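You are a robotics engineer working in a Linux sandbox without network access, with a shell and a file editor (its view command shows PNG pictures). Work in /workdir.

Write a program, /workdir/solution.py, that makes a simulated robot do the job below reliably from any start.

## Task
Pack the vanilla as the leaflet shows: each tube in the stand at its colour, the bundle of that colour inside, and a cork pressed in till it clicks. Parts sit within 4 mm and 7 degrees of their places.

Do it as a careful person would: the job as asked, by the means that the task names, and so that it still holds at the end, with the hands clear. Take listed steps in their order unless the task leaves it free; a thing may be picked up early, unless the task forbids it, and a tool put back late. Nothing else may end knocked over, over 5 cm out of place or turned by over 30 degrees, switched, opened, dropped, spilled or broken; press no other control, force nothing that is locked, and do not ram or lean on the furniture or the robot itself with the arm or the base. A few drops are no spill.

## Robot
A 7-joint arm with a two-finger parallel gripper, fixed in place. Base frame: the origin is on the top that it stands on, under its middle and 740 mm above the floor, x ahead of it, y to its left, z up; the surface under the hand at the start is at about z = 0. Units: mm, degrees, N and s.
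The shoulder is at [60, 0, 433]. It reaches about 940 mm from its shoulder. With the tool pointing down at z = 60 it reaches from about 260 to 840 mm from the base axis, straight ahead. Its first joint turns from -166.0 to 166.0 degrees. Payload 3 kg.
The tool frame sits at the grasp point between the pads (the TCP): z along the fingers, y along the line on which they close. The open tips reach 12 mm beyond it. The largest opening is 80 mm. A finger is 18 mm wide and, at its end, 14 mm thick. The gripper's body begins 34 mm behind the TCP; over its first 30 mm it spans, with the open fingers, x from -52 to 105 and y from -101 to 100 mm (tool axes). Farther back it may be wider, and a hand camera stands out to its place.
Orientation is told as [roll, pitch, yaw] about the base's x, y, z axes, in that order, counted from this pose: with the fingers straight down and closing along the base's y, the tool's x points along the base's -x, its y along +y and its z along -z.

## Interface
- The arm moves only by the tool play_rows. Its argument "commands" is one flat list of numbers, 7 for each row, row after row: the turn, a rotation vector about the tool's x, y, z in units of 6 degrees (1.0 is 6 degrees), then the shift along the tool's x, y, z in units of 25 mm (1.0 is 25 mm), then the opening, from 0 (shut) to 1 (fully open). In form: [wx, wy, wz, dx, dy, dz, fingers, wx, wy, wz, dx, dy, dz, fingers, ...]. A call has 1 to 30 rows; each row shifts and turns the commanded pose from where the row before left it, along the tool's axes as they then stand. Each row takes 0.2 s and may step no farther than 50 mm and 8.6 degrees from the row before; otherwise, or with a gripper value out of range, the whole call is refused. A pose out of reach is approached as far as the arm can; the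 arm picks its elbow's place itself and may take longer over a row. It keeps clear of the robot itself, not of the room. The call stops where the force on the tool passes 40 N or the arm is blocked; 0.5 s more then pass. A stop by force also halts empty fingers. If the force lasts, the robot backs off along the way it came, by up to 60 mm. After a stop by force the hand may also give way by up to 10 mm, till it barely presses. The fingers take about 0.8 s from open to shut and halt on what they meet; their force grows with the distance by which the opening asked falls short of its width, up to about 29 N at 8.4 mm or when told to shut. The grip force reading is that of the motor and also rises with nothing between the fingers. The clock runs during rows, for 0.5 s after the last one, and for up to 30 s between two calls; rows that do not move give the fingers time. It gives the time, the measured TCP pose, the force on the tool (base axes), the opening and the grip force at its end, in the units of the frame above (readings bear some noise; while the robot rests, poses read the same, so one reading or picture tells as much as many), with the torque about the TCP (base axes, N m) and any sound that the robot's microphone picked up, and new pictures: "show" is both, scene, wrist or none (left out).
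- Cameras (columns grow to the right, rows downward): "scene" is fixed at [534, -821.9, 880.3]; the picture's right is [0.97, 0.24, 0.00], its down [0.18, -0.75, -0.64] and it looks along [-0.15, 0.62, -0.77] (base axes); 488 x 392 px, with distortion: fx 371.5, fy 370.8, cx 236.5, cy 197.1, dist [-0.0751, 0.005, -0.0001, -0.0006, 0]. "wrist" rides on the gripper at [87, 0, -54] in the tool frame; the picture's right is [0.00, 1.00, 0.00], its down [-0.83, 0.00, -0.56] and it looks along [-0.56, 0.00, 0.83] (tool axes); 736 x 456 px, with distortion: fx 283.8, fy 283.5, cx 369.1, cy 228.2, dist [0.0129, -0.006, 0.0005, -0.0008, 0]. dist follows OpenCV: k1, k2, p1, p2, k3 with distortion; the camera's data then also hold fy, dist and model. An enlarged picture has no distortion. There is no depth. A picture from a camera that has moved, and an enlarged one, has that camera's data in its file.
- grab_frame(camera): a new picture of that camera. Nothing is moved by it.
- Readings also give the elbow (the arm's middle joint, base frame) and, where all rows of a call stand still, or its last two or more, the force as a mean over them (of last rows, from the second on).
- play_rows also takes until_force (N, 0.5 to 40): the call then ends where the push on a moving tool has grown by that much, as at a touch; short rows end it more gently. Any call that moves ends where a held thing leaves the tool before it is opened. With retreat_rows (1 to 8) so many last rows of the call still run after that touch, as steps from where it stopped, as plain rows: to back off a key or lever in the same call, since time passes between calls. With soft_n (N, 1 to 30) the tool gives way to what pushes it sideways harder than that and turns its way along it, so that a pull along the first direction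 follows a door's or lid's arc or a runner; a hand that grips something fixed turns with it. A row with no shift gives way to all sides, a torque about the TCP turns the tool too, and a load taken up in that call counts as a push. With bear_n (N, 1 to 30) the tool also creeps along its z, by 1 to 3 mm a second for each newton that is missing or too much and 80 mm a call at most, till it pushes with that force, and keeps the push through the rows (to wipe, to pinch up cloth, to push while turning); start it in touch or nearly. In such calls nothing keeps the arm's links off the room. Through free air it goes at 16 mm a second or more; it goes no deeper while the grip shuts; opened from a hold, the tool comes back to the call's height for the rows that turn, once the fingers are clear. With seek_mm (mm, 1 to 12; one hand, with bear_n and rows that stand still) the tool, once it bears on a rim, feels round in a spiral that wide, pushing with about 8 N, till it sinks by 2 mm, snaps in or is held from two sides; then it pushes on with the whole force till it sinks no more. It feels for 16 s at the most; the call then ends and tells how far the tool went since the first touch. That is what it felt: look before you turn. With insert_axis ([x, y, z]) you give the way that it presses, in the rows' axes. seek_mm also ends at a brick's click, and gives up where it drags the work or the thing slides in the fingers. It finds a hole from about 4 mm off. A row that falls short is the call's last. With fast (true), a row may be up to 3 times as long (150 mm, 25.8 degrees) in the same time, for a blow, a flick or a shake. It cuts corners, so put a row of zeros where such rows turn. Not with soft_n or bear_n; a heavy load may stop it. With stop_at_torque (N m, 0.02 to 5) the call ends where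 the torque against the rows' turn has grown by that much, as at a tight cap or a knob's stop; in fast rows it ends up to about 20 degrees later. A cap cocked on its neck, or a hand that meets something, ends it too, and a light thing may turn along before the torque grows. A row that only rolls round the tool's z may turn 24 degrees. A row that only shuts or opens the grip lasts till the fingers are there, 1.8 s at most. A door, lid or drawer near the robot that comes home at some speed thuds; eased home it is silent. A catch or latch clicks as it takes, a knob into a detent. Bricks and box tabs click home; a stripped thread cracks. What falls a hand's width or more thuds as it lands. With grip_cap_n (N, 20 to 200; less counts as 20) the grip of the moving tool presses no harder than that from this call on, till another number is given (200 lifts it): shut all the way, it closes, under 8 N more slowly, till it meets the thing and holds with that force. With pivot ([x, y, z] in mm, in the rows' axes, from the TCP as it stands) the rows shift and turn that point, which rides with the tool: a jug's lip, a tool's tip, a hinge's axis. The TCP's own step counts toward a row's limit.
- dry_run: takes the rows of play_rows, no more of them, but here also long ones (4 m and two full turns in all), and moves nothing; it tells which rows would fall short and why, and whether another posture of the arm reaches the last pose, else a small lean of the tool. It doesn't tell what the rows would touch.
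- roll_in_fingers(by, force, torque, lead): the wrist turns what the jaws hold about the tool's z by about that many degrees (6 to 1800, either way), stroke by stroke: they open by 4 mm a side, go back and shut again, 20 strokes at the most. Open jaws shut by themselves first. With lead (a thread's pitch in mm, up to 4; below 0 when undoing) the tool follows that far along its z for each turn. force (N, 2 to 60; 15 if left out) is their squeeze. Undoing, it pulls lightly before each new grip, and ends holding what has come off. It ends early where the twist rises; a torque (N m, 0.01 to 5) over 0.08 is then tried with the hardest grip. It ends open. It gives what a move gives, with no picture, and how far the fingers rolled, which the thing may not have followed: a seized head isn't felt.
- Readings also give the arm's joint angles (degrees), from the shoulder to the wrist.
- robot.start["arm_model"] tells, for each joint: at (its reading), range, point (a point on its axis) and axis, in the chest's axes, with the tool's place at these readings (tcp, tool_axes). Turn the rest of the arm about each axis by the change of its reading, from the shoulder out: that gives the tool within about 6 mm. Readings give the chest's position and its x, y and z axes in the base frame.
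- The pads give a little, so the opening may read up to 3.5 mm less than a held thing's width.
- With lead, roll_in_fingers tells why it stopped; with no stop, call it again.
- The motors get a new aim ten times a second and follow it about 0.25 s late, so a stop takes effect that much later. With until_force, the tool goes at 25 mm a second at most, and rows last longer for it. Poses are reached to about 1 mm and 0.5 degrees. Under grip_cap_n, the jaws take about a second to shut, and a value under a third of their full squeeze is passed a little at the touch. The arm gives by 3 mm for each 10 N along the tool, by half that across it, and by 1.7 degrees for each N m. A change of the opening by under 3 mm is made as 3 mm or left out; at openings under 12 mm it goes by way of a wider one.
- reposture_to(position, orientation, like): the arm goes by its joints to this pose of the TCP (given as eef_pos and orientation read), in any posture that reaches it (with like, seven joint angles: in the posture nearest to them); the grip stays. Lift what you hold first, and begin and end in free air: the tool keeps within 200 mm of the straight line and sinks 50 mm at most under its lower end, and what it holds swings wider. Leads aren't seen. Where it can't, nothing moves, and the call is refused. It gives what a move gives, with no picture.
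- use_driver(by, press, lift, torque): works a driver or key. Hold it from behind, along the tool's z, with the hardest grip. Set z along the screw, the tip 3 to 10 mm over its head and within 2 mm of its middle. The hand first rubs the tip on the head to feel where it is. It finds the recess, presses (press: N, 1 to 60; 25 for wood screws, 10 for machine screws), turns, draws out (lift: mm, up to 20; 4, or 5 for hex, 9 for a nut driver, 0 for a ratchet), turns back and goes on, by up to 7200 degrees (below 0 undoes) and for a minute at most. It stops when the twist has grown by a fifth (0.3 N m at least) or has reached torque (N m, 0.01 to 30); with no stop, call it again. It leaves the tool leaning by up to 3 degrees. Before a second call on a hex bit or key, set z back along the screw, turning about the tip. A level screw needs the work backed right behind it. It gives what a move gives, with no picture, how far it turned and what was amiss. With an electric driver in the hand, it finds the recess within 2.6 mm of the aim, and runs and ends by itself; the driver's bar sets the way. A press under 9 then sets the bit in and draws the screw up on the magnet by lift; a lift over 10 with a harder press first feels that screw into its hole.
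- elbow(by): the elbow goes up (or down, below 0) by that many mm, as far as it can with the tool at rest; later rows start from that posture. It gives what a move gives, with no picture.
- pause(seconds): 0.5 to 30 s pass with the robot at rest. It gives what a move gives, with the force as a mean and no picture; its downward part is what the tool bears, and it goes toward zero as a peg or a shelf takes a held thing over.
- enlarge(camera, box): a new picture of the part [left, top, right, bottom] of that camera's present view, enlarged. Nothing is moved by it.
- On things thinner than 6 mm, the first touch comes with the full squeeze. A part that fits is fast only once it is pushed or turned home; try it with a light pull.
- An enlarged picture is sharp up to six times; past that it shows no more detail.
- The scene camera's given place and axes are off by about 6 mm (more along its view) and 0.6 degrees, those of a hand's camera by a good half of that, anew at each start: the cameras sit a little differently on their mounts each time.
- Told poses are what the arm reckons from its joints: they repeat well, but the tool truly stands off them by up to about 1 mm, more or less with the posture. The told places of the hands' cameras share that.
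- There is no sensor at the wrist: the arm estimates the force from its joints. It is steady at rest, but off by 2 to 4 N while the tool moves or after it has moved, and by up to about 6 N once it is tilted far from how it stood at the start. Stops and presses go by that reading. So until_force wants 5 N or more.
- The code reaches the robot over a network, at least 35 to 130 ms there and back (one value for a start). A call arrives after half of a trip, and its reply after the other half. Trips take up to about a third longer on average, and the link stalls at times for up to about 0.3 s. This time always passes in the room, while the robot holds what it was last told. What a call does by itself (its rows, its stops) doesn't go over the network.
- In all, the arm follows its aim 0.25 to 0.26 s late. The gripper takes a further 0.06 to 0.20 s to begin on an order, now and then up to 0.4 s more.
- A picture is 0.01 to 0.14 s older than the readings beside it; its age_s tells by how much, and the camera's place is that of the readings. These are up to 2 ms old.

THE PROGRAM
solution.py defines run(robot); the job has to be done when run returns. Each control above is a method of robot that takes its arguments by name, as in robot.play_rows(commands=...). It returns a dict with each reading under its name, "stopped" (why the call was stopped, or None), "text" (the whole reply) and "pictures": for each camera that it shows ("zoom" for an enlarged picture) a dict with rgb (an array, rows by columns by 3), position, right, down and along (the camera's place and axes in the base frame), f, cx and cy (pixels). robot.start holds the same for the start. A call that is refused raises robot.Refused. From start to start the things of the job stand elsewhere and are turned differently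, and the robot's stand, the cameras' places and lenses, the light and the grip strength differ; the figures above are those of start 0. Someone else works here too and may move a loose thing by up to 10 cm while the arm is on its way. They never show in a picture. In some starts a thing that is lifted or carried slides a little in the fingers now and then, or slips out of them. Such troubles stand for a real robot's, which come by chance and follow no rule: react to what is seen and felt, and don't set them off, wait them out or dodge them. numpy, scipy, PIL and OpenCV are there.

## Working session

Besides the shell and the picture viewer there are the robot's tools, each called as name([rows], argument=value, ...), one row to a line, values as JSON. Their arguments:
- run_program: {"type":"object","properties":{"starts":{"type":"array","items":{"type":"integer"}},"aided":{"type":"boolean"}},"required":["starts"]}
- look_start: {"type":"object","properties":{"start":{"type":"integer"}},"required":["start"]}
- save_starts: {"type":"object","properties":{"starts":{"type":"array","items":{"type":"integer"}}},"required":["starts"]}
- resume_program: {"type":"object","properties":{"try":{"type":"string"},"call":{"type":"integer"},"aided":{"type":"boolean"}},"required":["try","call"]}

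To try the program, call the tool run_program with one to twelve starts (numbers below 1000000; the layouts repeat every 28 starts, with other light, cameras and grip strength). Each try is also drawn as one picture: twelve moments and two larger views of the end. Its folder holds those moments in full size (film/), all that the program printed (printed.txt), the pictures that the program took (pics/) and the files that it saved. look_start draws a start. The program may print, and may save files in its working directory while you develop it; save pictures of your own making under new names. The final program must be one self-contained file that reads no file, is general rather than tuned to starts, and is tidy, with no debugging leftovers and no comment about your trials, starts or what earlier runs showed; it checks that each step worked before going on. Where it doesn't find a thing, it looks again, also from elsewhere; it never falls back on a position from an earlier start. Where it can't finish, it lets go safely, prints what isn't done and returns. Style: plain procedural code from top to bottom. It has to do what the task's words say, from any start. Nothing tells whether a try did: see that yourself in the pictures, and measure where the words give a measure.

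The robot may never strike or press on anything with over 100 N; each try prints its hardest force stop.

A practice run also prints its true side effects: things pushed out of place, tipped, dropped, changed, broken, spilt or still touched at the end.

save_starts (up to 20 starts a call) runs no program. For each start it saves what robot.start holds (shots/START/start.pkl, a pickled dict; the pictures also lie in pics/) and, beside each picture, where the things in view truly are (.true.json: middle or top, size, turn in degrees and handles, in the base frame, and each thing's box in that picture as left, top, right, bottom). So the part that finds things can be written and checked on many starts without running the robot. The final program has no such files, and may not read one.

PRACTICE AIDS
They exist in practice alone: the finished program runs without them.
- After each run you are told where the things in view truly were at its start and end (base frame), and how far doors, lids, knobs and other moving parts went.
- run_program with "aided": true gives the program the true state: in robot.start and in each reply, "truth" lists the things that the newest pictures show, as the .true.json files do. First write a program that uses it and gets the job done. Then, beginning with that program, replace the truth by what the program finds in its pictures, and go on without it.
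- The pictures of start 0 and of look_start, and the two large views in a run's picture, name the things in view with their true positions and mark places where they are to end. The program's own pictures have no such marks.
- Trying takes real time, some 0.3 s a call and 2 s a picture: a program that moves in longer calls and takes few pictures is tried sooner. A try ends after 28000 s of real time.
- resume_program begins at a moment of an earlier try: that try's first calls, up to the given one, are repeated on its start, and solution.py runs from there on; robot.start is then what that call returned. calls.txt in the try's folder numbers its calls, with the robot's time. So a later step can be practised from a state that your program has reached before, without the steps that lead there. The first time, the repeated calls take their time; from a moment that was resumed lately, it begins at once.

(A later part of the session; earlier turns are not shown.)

View /workdir/v/sc0.png

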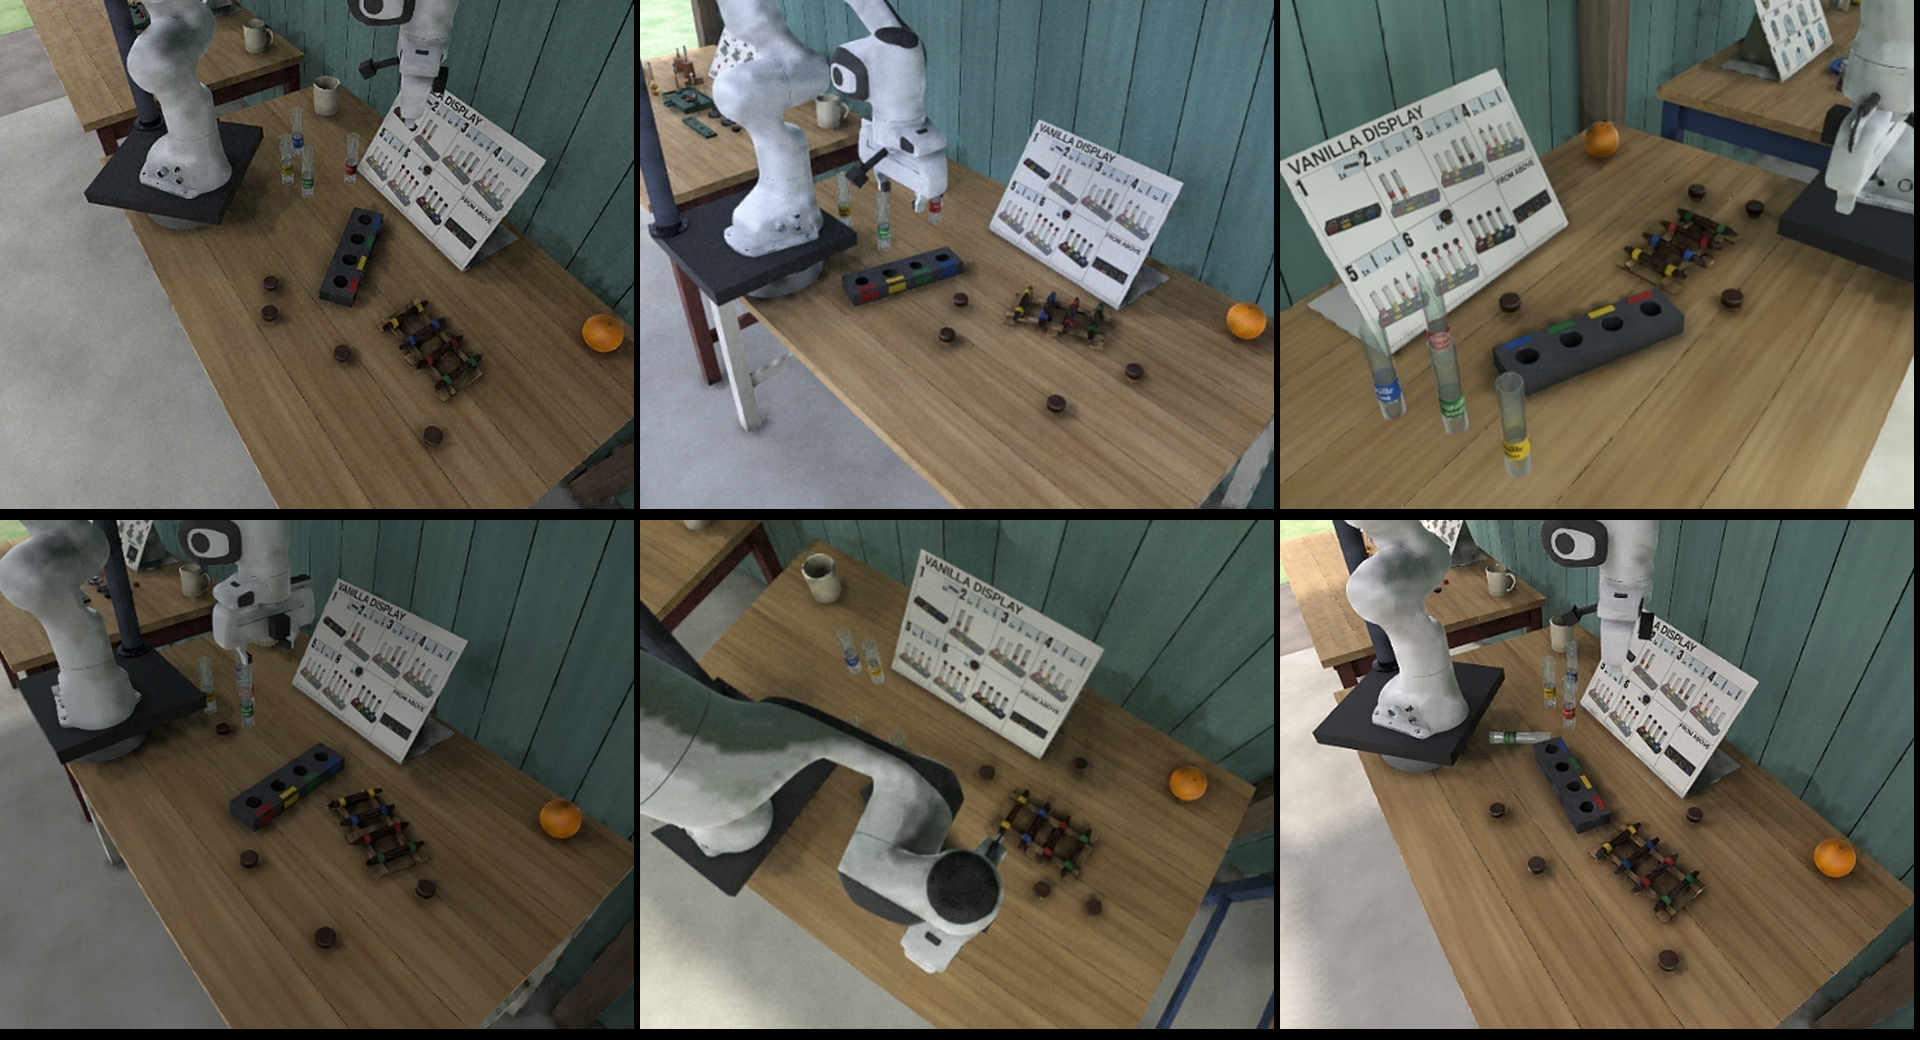

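View /workdir/v/sc6.png

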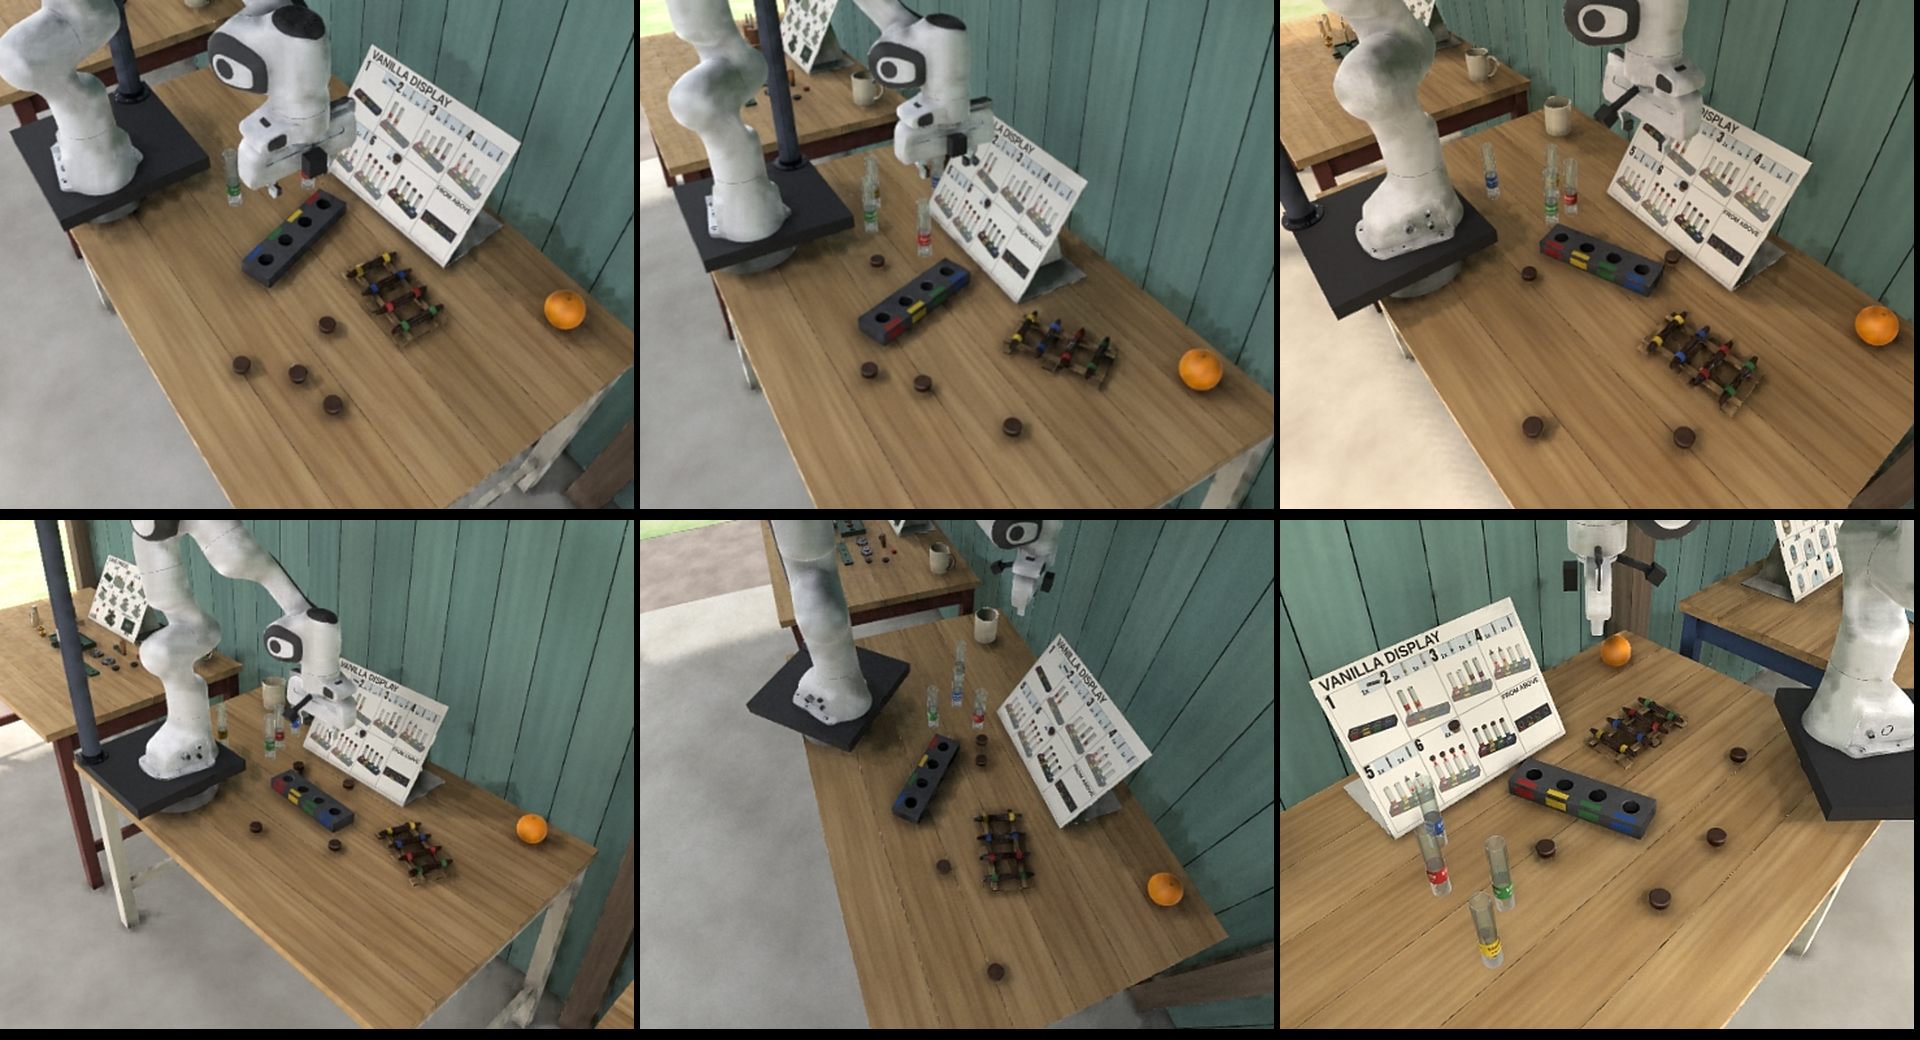

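View /workdir/v/sc12.png

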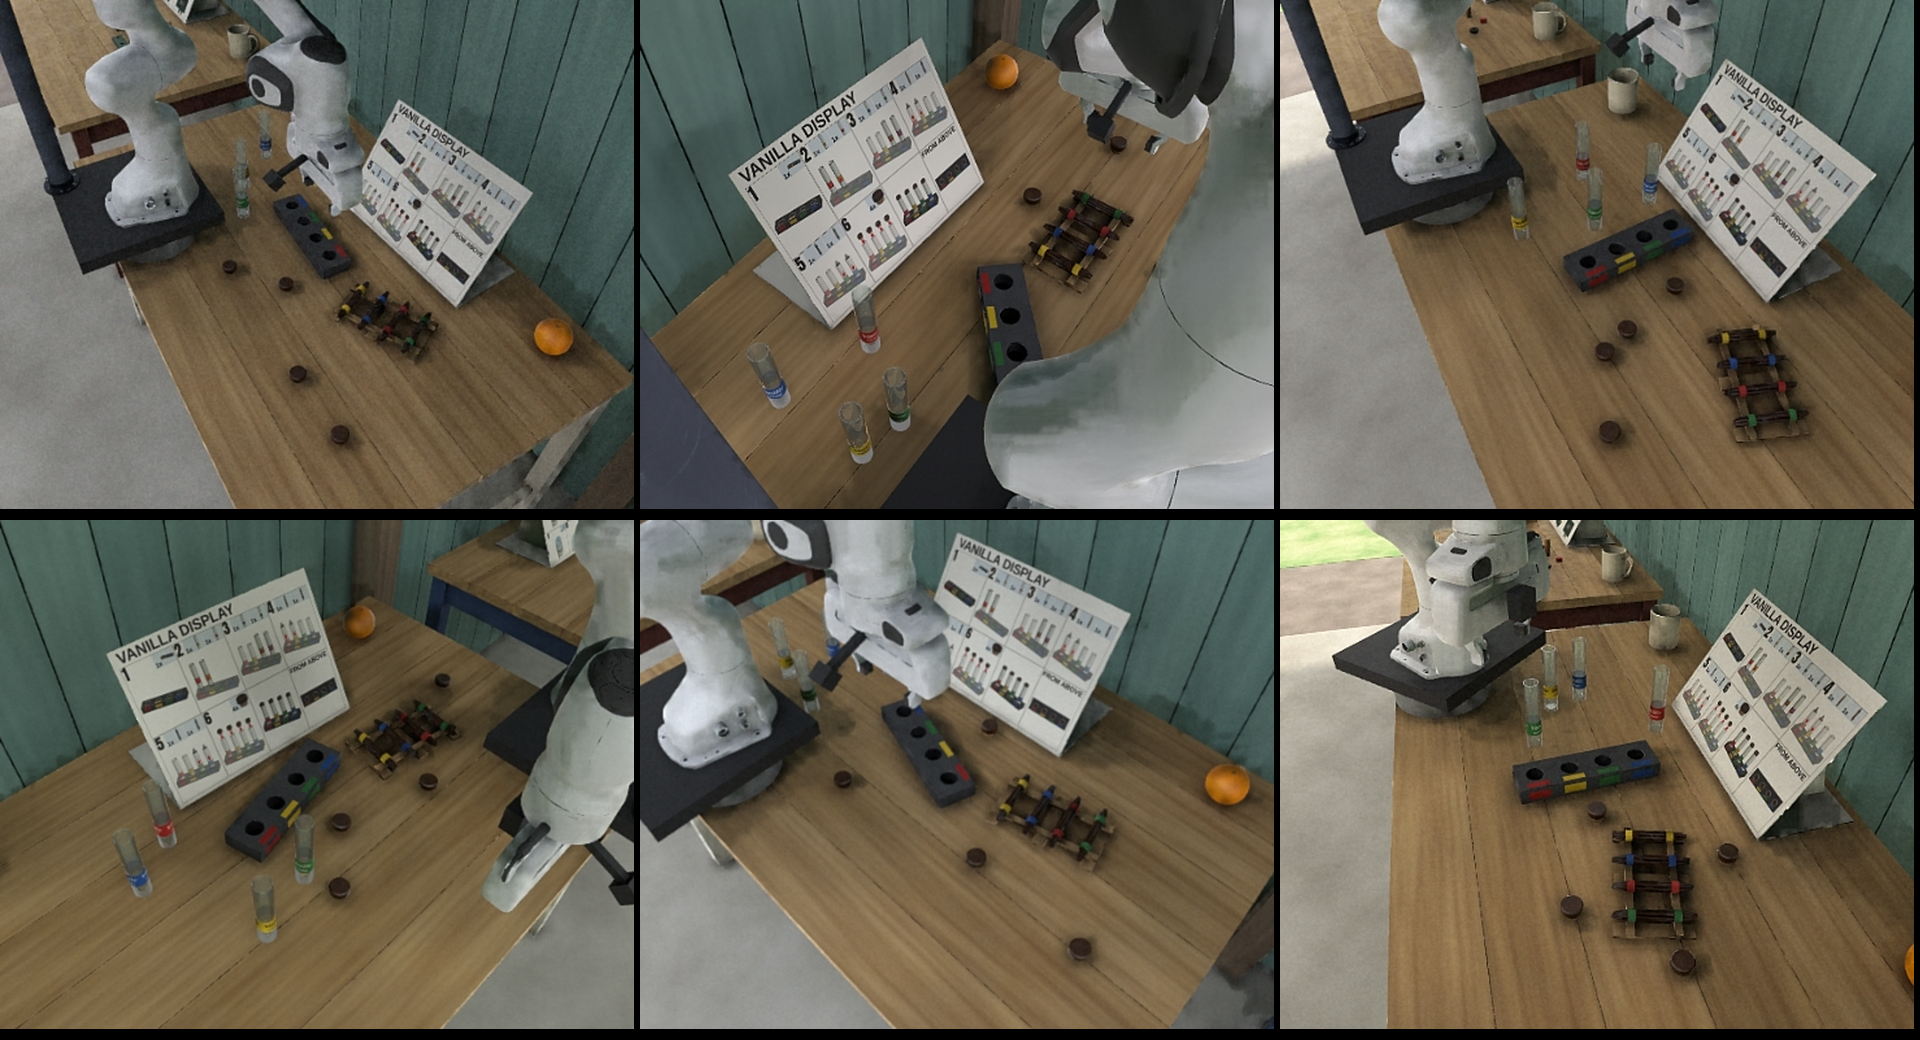

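View /workdir/v/sc18.png

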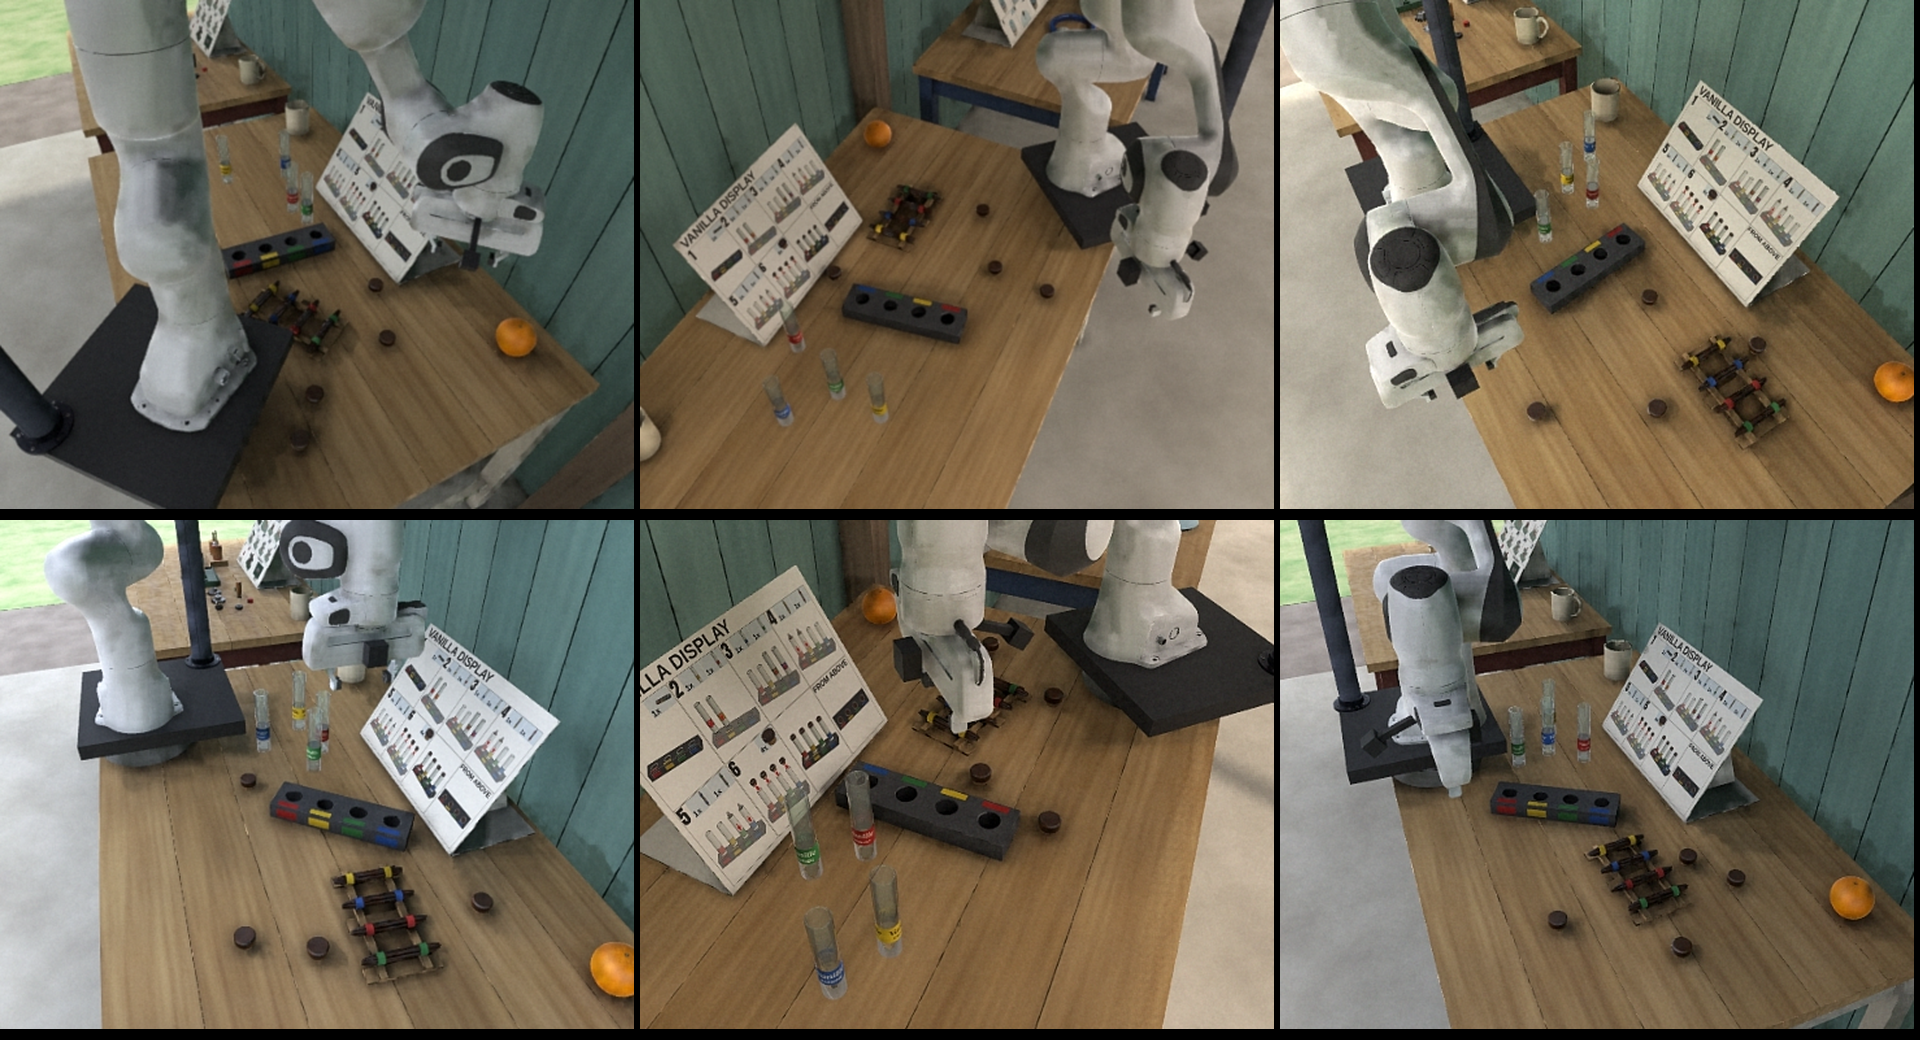

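View /workdir/v/sc24.png

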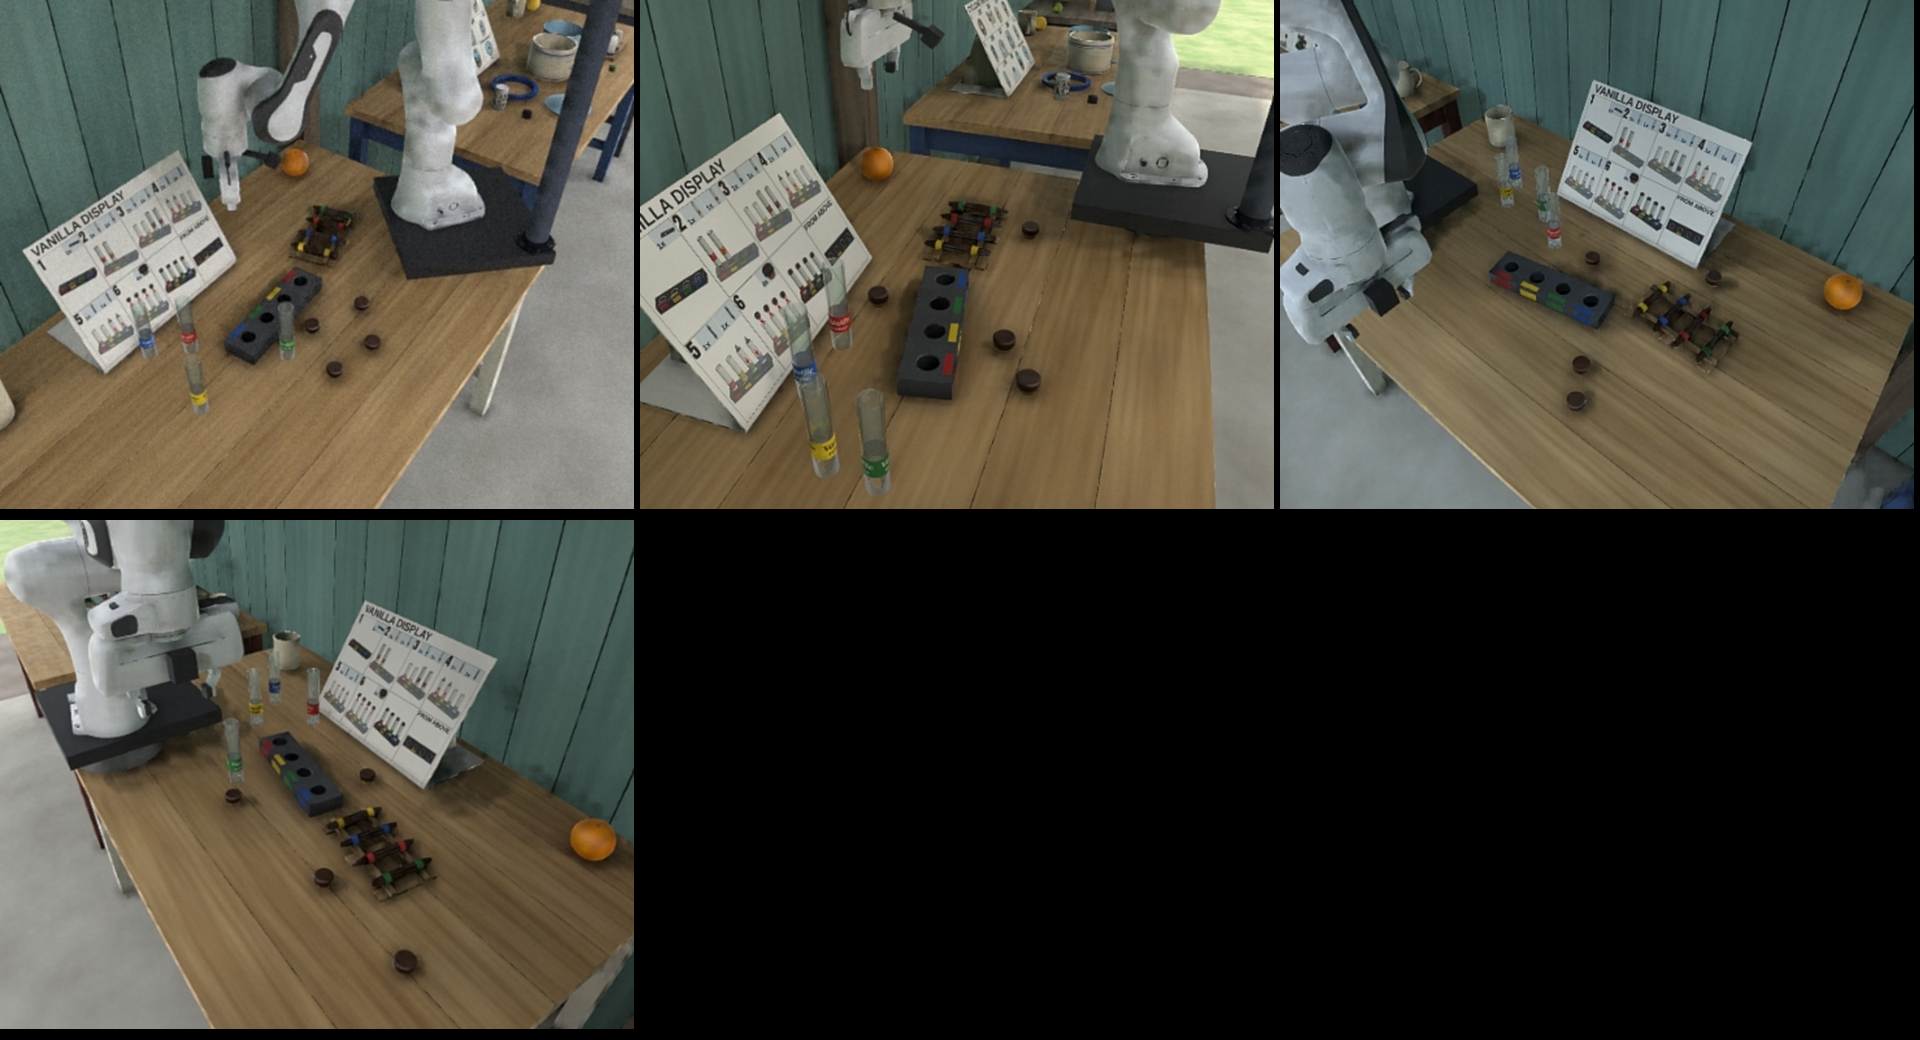

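```bash
cd /workdir; python3 -c "
import json,pickle,numpy as np,cv2
W=np.full((4*420,7*400,3),255,np.uint8)
for s in range(28):
    d=pickle.load(open(f'shots/{s}/start.pkl','rb'))
    t=json.load(open(f'shots/{s}/pics/000_scene.true.json'))['things']+json.load(open(f'shots/{s}/pics/000_wrist.true.json'))['things']
    im=np.full((420,400,3),255,np.uint8)
    P=lambda p:(int(200-p[1]*0.22),int(290-p[0]*0.22))
    seen=set();tb=[];ck=[];out=''
    for x in t:
        k=(x['name'],tuple(x['centre']))
        if k in seen: continue
        seen.add(k)
        c=x['centre'];sz=list(x['size']);col=(0,0,0)
        for n,cc in dict(red=(0,0,255),yellow=(0,200,220),green=(0,160,0),blue=(255,0,0)).items():
            if x['name'].startswith(n): col=cc
        if x['tilt']>45: sz=[sz[0],sz[2]]
        a=np.radians(x['yaw']);u=np.array([np.cos(a),np.sin(a)]);v=np.array([-u[1],u[0]])
        pts=[P(np.array(c[:2])+i*u*sz[0]/2+j*v*sz[1]/2) for i,j in((1,1),(1,-1),(-1,-1),(-1,1))]
        cv2.polylines(im,[np.array(pts)],True,col,1)
        r=int(np.hypot(*c[:2]))
        if 'tube' in x['name']: tb.append(r if x['tilt']<5 else ('LYING',x['name'],c,x['yaw'],x['tilt']))
        if 'cork' in x['name']: ck.append(r if x['tilt']<5 else ('LYING',c,x['yaw'],x['tilt']))
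        if 'stand' in x['name']: out+=f' stand r{r} az{np.degrees(np.arctan2(c[1],c[0])):.0f} yaw{x[\"yaw\"]}'
        if 'green tied' in x['name'] or 'yellow tied' in x['name']: out+=f' b r{r}'
    for r in (260,840): cv2.circle(im,P((0,0)),int(r*.22),(200,200,200),1)
    cv2.circle(im,P(d['eef_pos']),4,(255,0,255),-1)
    cv2.circle(im,P((0,0)),3,(0,0,0),-1)
    cv2.putText(im,str(s),(5,25),0,0.8,(0,0,0),2)
    cv2.rectangle(im,(0,0),(399,419),(0,0,0))
    W[(s//7)*420:(s//7+1)*420,(s%7)*400:(s%7+1)*400]=im
    print(s,d['eef_pos'],d['chest position'],tb,ck,out)
cv2.imwrite('v/lay.png',W)
"
```

```text
0 [532.5, 9.4, 353.1] [0.1, -0.1, 432.9] [434, 268, 315, 339] [437, 603, 373, 829]  stand r468 az-12 yaw84.0 b r644 b r791
1 [86.8, -370.9, 321.5] [0.0, 0.0, 432.9] [429, 238, 263, 477] [735, 471, 450, 832]  stand r305 az-50 yaw-14.0 b r582 b r738
2 [13.9, 380.5, 284.4] [-0.1, 0.0, 433.0] [813, 796, 831, 896] [698, 250, 381, 364]  stand r613 az63 yaw65.0 b r454 b r340
3 [342.8, 266.6, 288.5] [-0.2, -0.2, 433.0] [365, 266, 353, 382] [763, 295, 555, 840]  stand r499 az30 yaw98.0 b r643 b r762
4 [525.2, 95.8, 298.6] [0.1, -0.1, 433.0] [316, 452, 388, 439] [566, 800, 687, 775]  stand r390 az27 yaw159.0 b r614 b r749
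5 [484.2, -22.4, 332.0] [0.0, -0.1, 433.3] [370, 345, ('LYING', 'green label tube', [239.0, 51.0, 15.0], 102.0, 90), 430] [688, 325, 787, 490]  stand r399 az-10 yaw127.0 b r572 b r723
6 [517.7, 212.8, 333.4] [0.0, 0.0, 433.0] [479, 317] [646, 596, 677, 763]  stand r480 az37 yaw-72.0 b r657 b r787
7 [365.7, 337.1, 306.1] [0.0, 0.0, 433.0] [423, 329, 292, 500] [326, 534, 808, 625]  stand r463 az32 yaw109.0 b r704 b r859
8 [371.9, -311.7, 328.8] [0.0, 0.0, 433.0] [382, 378, 326, 276] [267, 499, 570, 684]  stand r412 az-40 yaw-68.0 b r575 b r722
9 [182.7, -383.7, 304.7] [0.2, 0.0, 433.1] [362, 256, 306, 453] [357, 302, 509, 487]  stand r384 az-52 yaw-93.0 b r642 b r750
10 [438.5, 347.8, 325.5] [-0.1, -0.1, 433.2] [431, 415, 297, 372] [449, 464, 835, 579]  stand r361 az-13 yaw-89.0 b r583 b r696
11 [530.8, -11.9, 330.1] [0.0, 0.1, 433.1] [838, 807, 752, 831] [657, 546, 239, 382]  stand r565 az10 yaw153.0 b r494 b r415
12 [236.2, -424.2, 337.8] [-0.1, 0.1, 433.0] [462, 277, 229, 406] [390, 568, 249, 721]  stand r393 az-34 yaw88.0 b r545 b r699
13 [515.0, 220.1, 305.9] [-0.0, -0.1, 432.9] [443, 308, 308, 462] [686, 795, 571, 865]  stand r379 az38 yaw-138.0 b r538 b r680
14 [364.2, -289.8, 352.4] [-0.1, -0.1, 433.1] [318, 236, 360, 464] [560, 575, 567, 691]  stand r457 az-54 yaw3.0 b r729 b r839
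15 [-95.6, 536.7, 273.3] [-0.2, -0.1, 432.8] [849, 749, 650, 904] [552, 367, 616, 353]  stand r631 az57 yaw-76.0 b r450 b r333
16 [141.2, -361.9, 346.7] [-0.1, 0.3, 432.9] [410, 272, 212, 350] [529, 537, 246, 751]  stand r395 az-43 yaw72.0 b r568 b r716
17 [392.4, -231.0, 338.2] [0.0, -0.1, 433.0] [504, 265, 308, 320] [760, 690, 542, 845]  stand r452 az-11 yaw49.0 b r647 b r765
18 [293.9, -385.9, 249.8] [0.0, 0.1, 433.0] [593, 710, 559, 749] [448, 199, 382, 210]  stand r417 az2 yaw-48.0 b r257 b r277
19 [210.9, 496.8, 290.2] [-0.0, -0.1, 433.1] [843, 815, 838, 951] [371, 698, 294, 365]  stand r613 az20 yaw-36.0 b r534 b r450
20 [531.9, -99.5, 272.3] [-0.1, 0.0, 433.0] [387, 342, 272, 445] [536, 779, 541, 673]  stand r393 az40 yaw-81.0 b r694 b r835
21 [372.8, 378.8, 291.2] [-0.0, 0.1, 433.0] [418, 366, 414, 285] [702, 315, 630, 831]  stand r529 az41 yaw52.0 b r654 b r789
22 [505.7, 239.9, 259.1] [0.0, 0.2, 433.0] [654, 737, 730, 821] [428, 300, 195, 449]  stand r541 az20 yaw-46.0 b r407 b r279
23 [-34.3, -538.7, 338.3] [0.1, 0.2, 432.8] [355, 294, 202, 270] [777, 604, 662, 764]  stand r351 az-54 yaw-30.0 b r533 b r678
24 [513.3, 73.8, 251.3] [0.2, -0.1, 432.8] [690, 754, 544, 770] [419, 335, 458, 521]  stand r494 az27 yaw49.0 b r327 b r269
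25 [482.0, 284.9, 323.3] [0.0, 0.0, 433.0] [729, 869, 846, 815] [635, 608, 292, 555]  stand r600 az60 yaw-78.0 b r455 b r373
26 [441.0, -203.0, 278.5] [-0.0, 0.1, 432.9] [438, 330, 414, 375] [662, 534, 622, 804]  stand r470 az17 yaw10.0 b r682 b r827
27 [485.2, 8.0, 342.7] [-0.0, 0.0, 432.9] [482, 343, 334, 427] [847, 603, 374, 651]  stand r454 az40 yaw-8.0 b r619 b r752
```

View /workdir/v/lay.png

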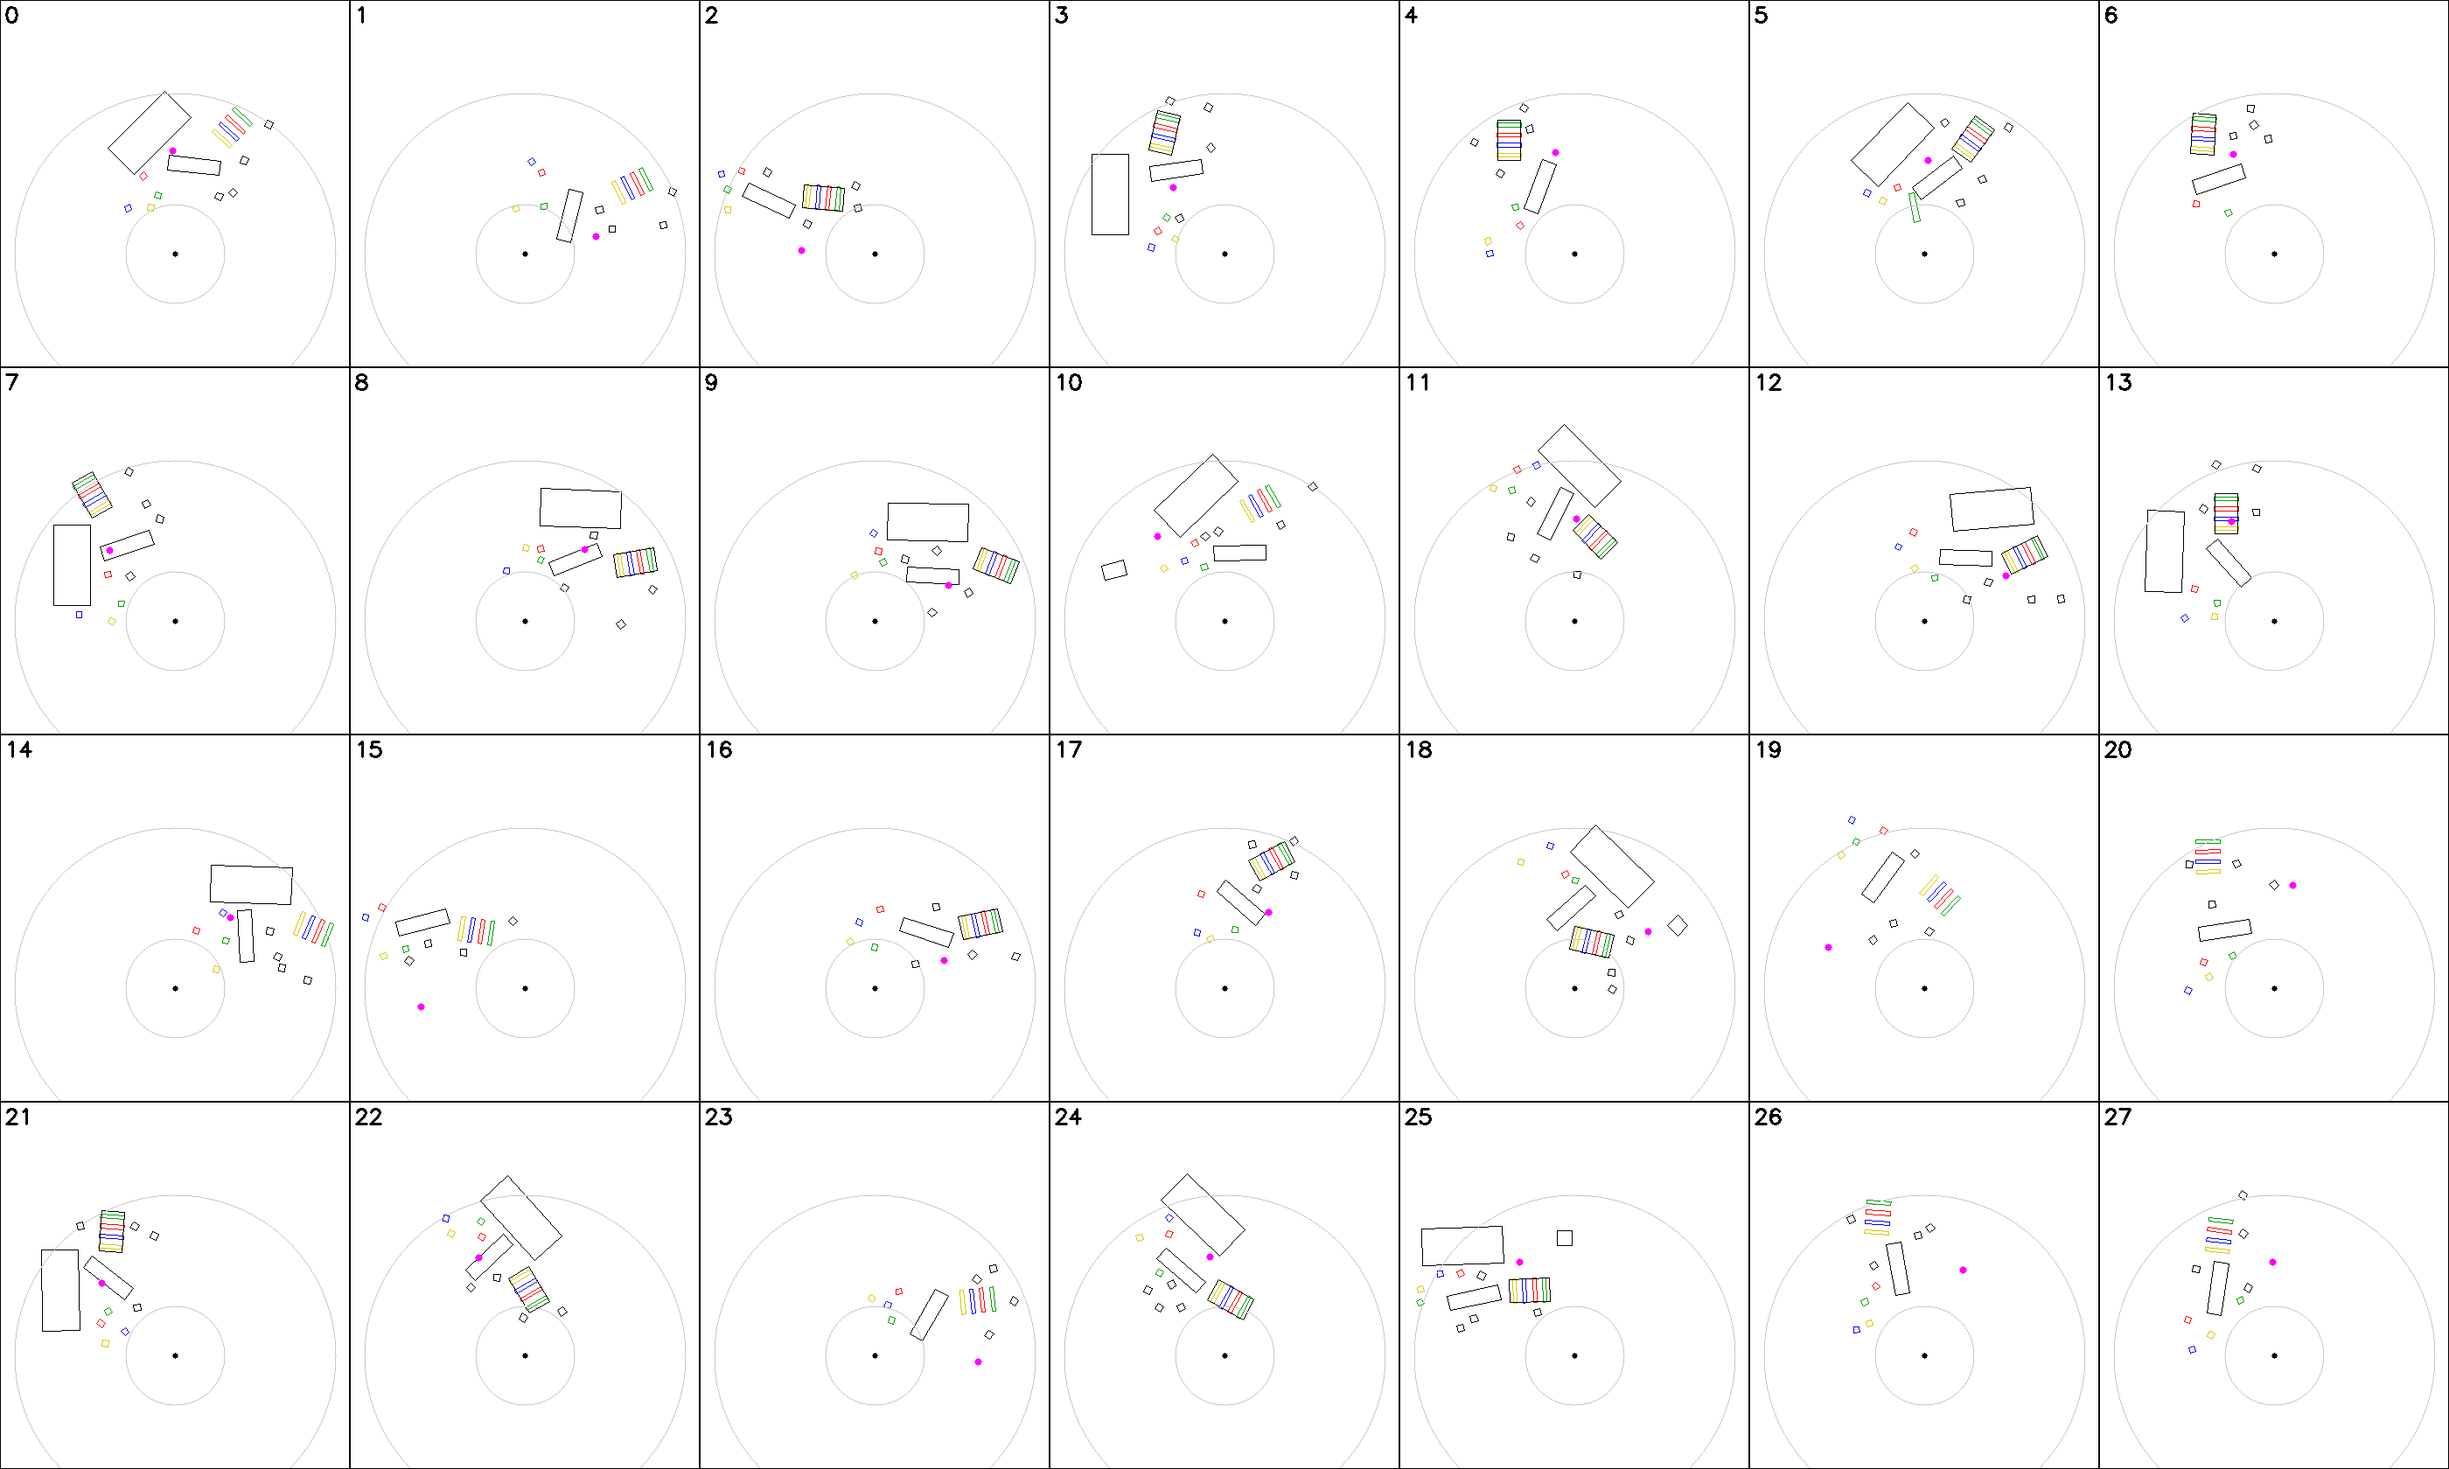

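```bash
cd /workdir; cat > solution.py <<'EOF'
import numpy as np, cv2, time
from scipy.spatial.transform import Rotation as Rot
R0=np.diag([-1.,1,-1])
def pose(r):
    return np.array(r['eef_pos']), Rot.from_euler('xyz',r['orientation'],degrees=True).as_matrix()@R0
def run(robot):
    r=robot.start
    for box in ([0,50,230,280],[0,110,80,190],[60,90,140,170],[110,70,190,150],[30,180,110,260],[90,150,170,230],[140,120,220,200],[40,210,210,380],[160,215,320,310],[255,150,360,230],[165,215,195,245]):
        z=robot.enlarge(camera='scene',box=box)
        p=z['pictures']['zoom']
        print(box,z['text'],{k:(v.shape if k=='rgb' else v) for k,v in p.items()})
    z=robot.enlarge(camera='wrist',box=[268,128,468,328]);p=z['pictures']['zoom']
    print(z['text'],{k:(v.shape if k=='rgb' else v) for k,v in p.items()})
    z=robot.enlarge(camera='wrist',box=[0,0,736,456]);p=z['pictures']['zoom']
    print(z['text'],{k:(v.shape if k=='rgb' else v) for k,v in p.items()})
    z=robot.play_rows(commands=[0,0,0,1,0,0,1]*3)
    print(z)
    z=robot.play_rows(commands=[1,0,0,0,0,0,1]*3)
    print(z)
    z=robot.dry_run(commands=[1,0,0,-30,0,0,1])
    print(z)
    z=robot.dry_run(commands=[1,0,0,1,0,0,1])
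    print(z)
    print(robot.start.keys(), robot.start.get('truth'))
EOF
```

```text
(no output)
```

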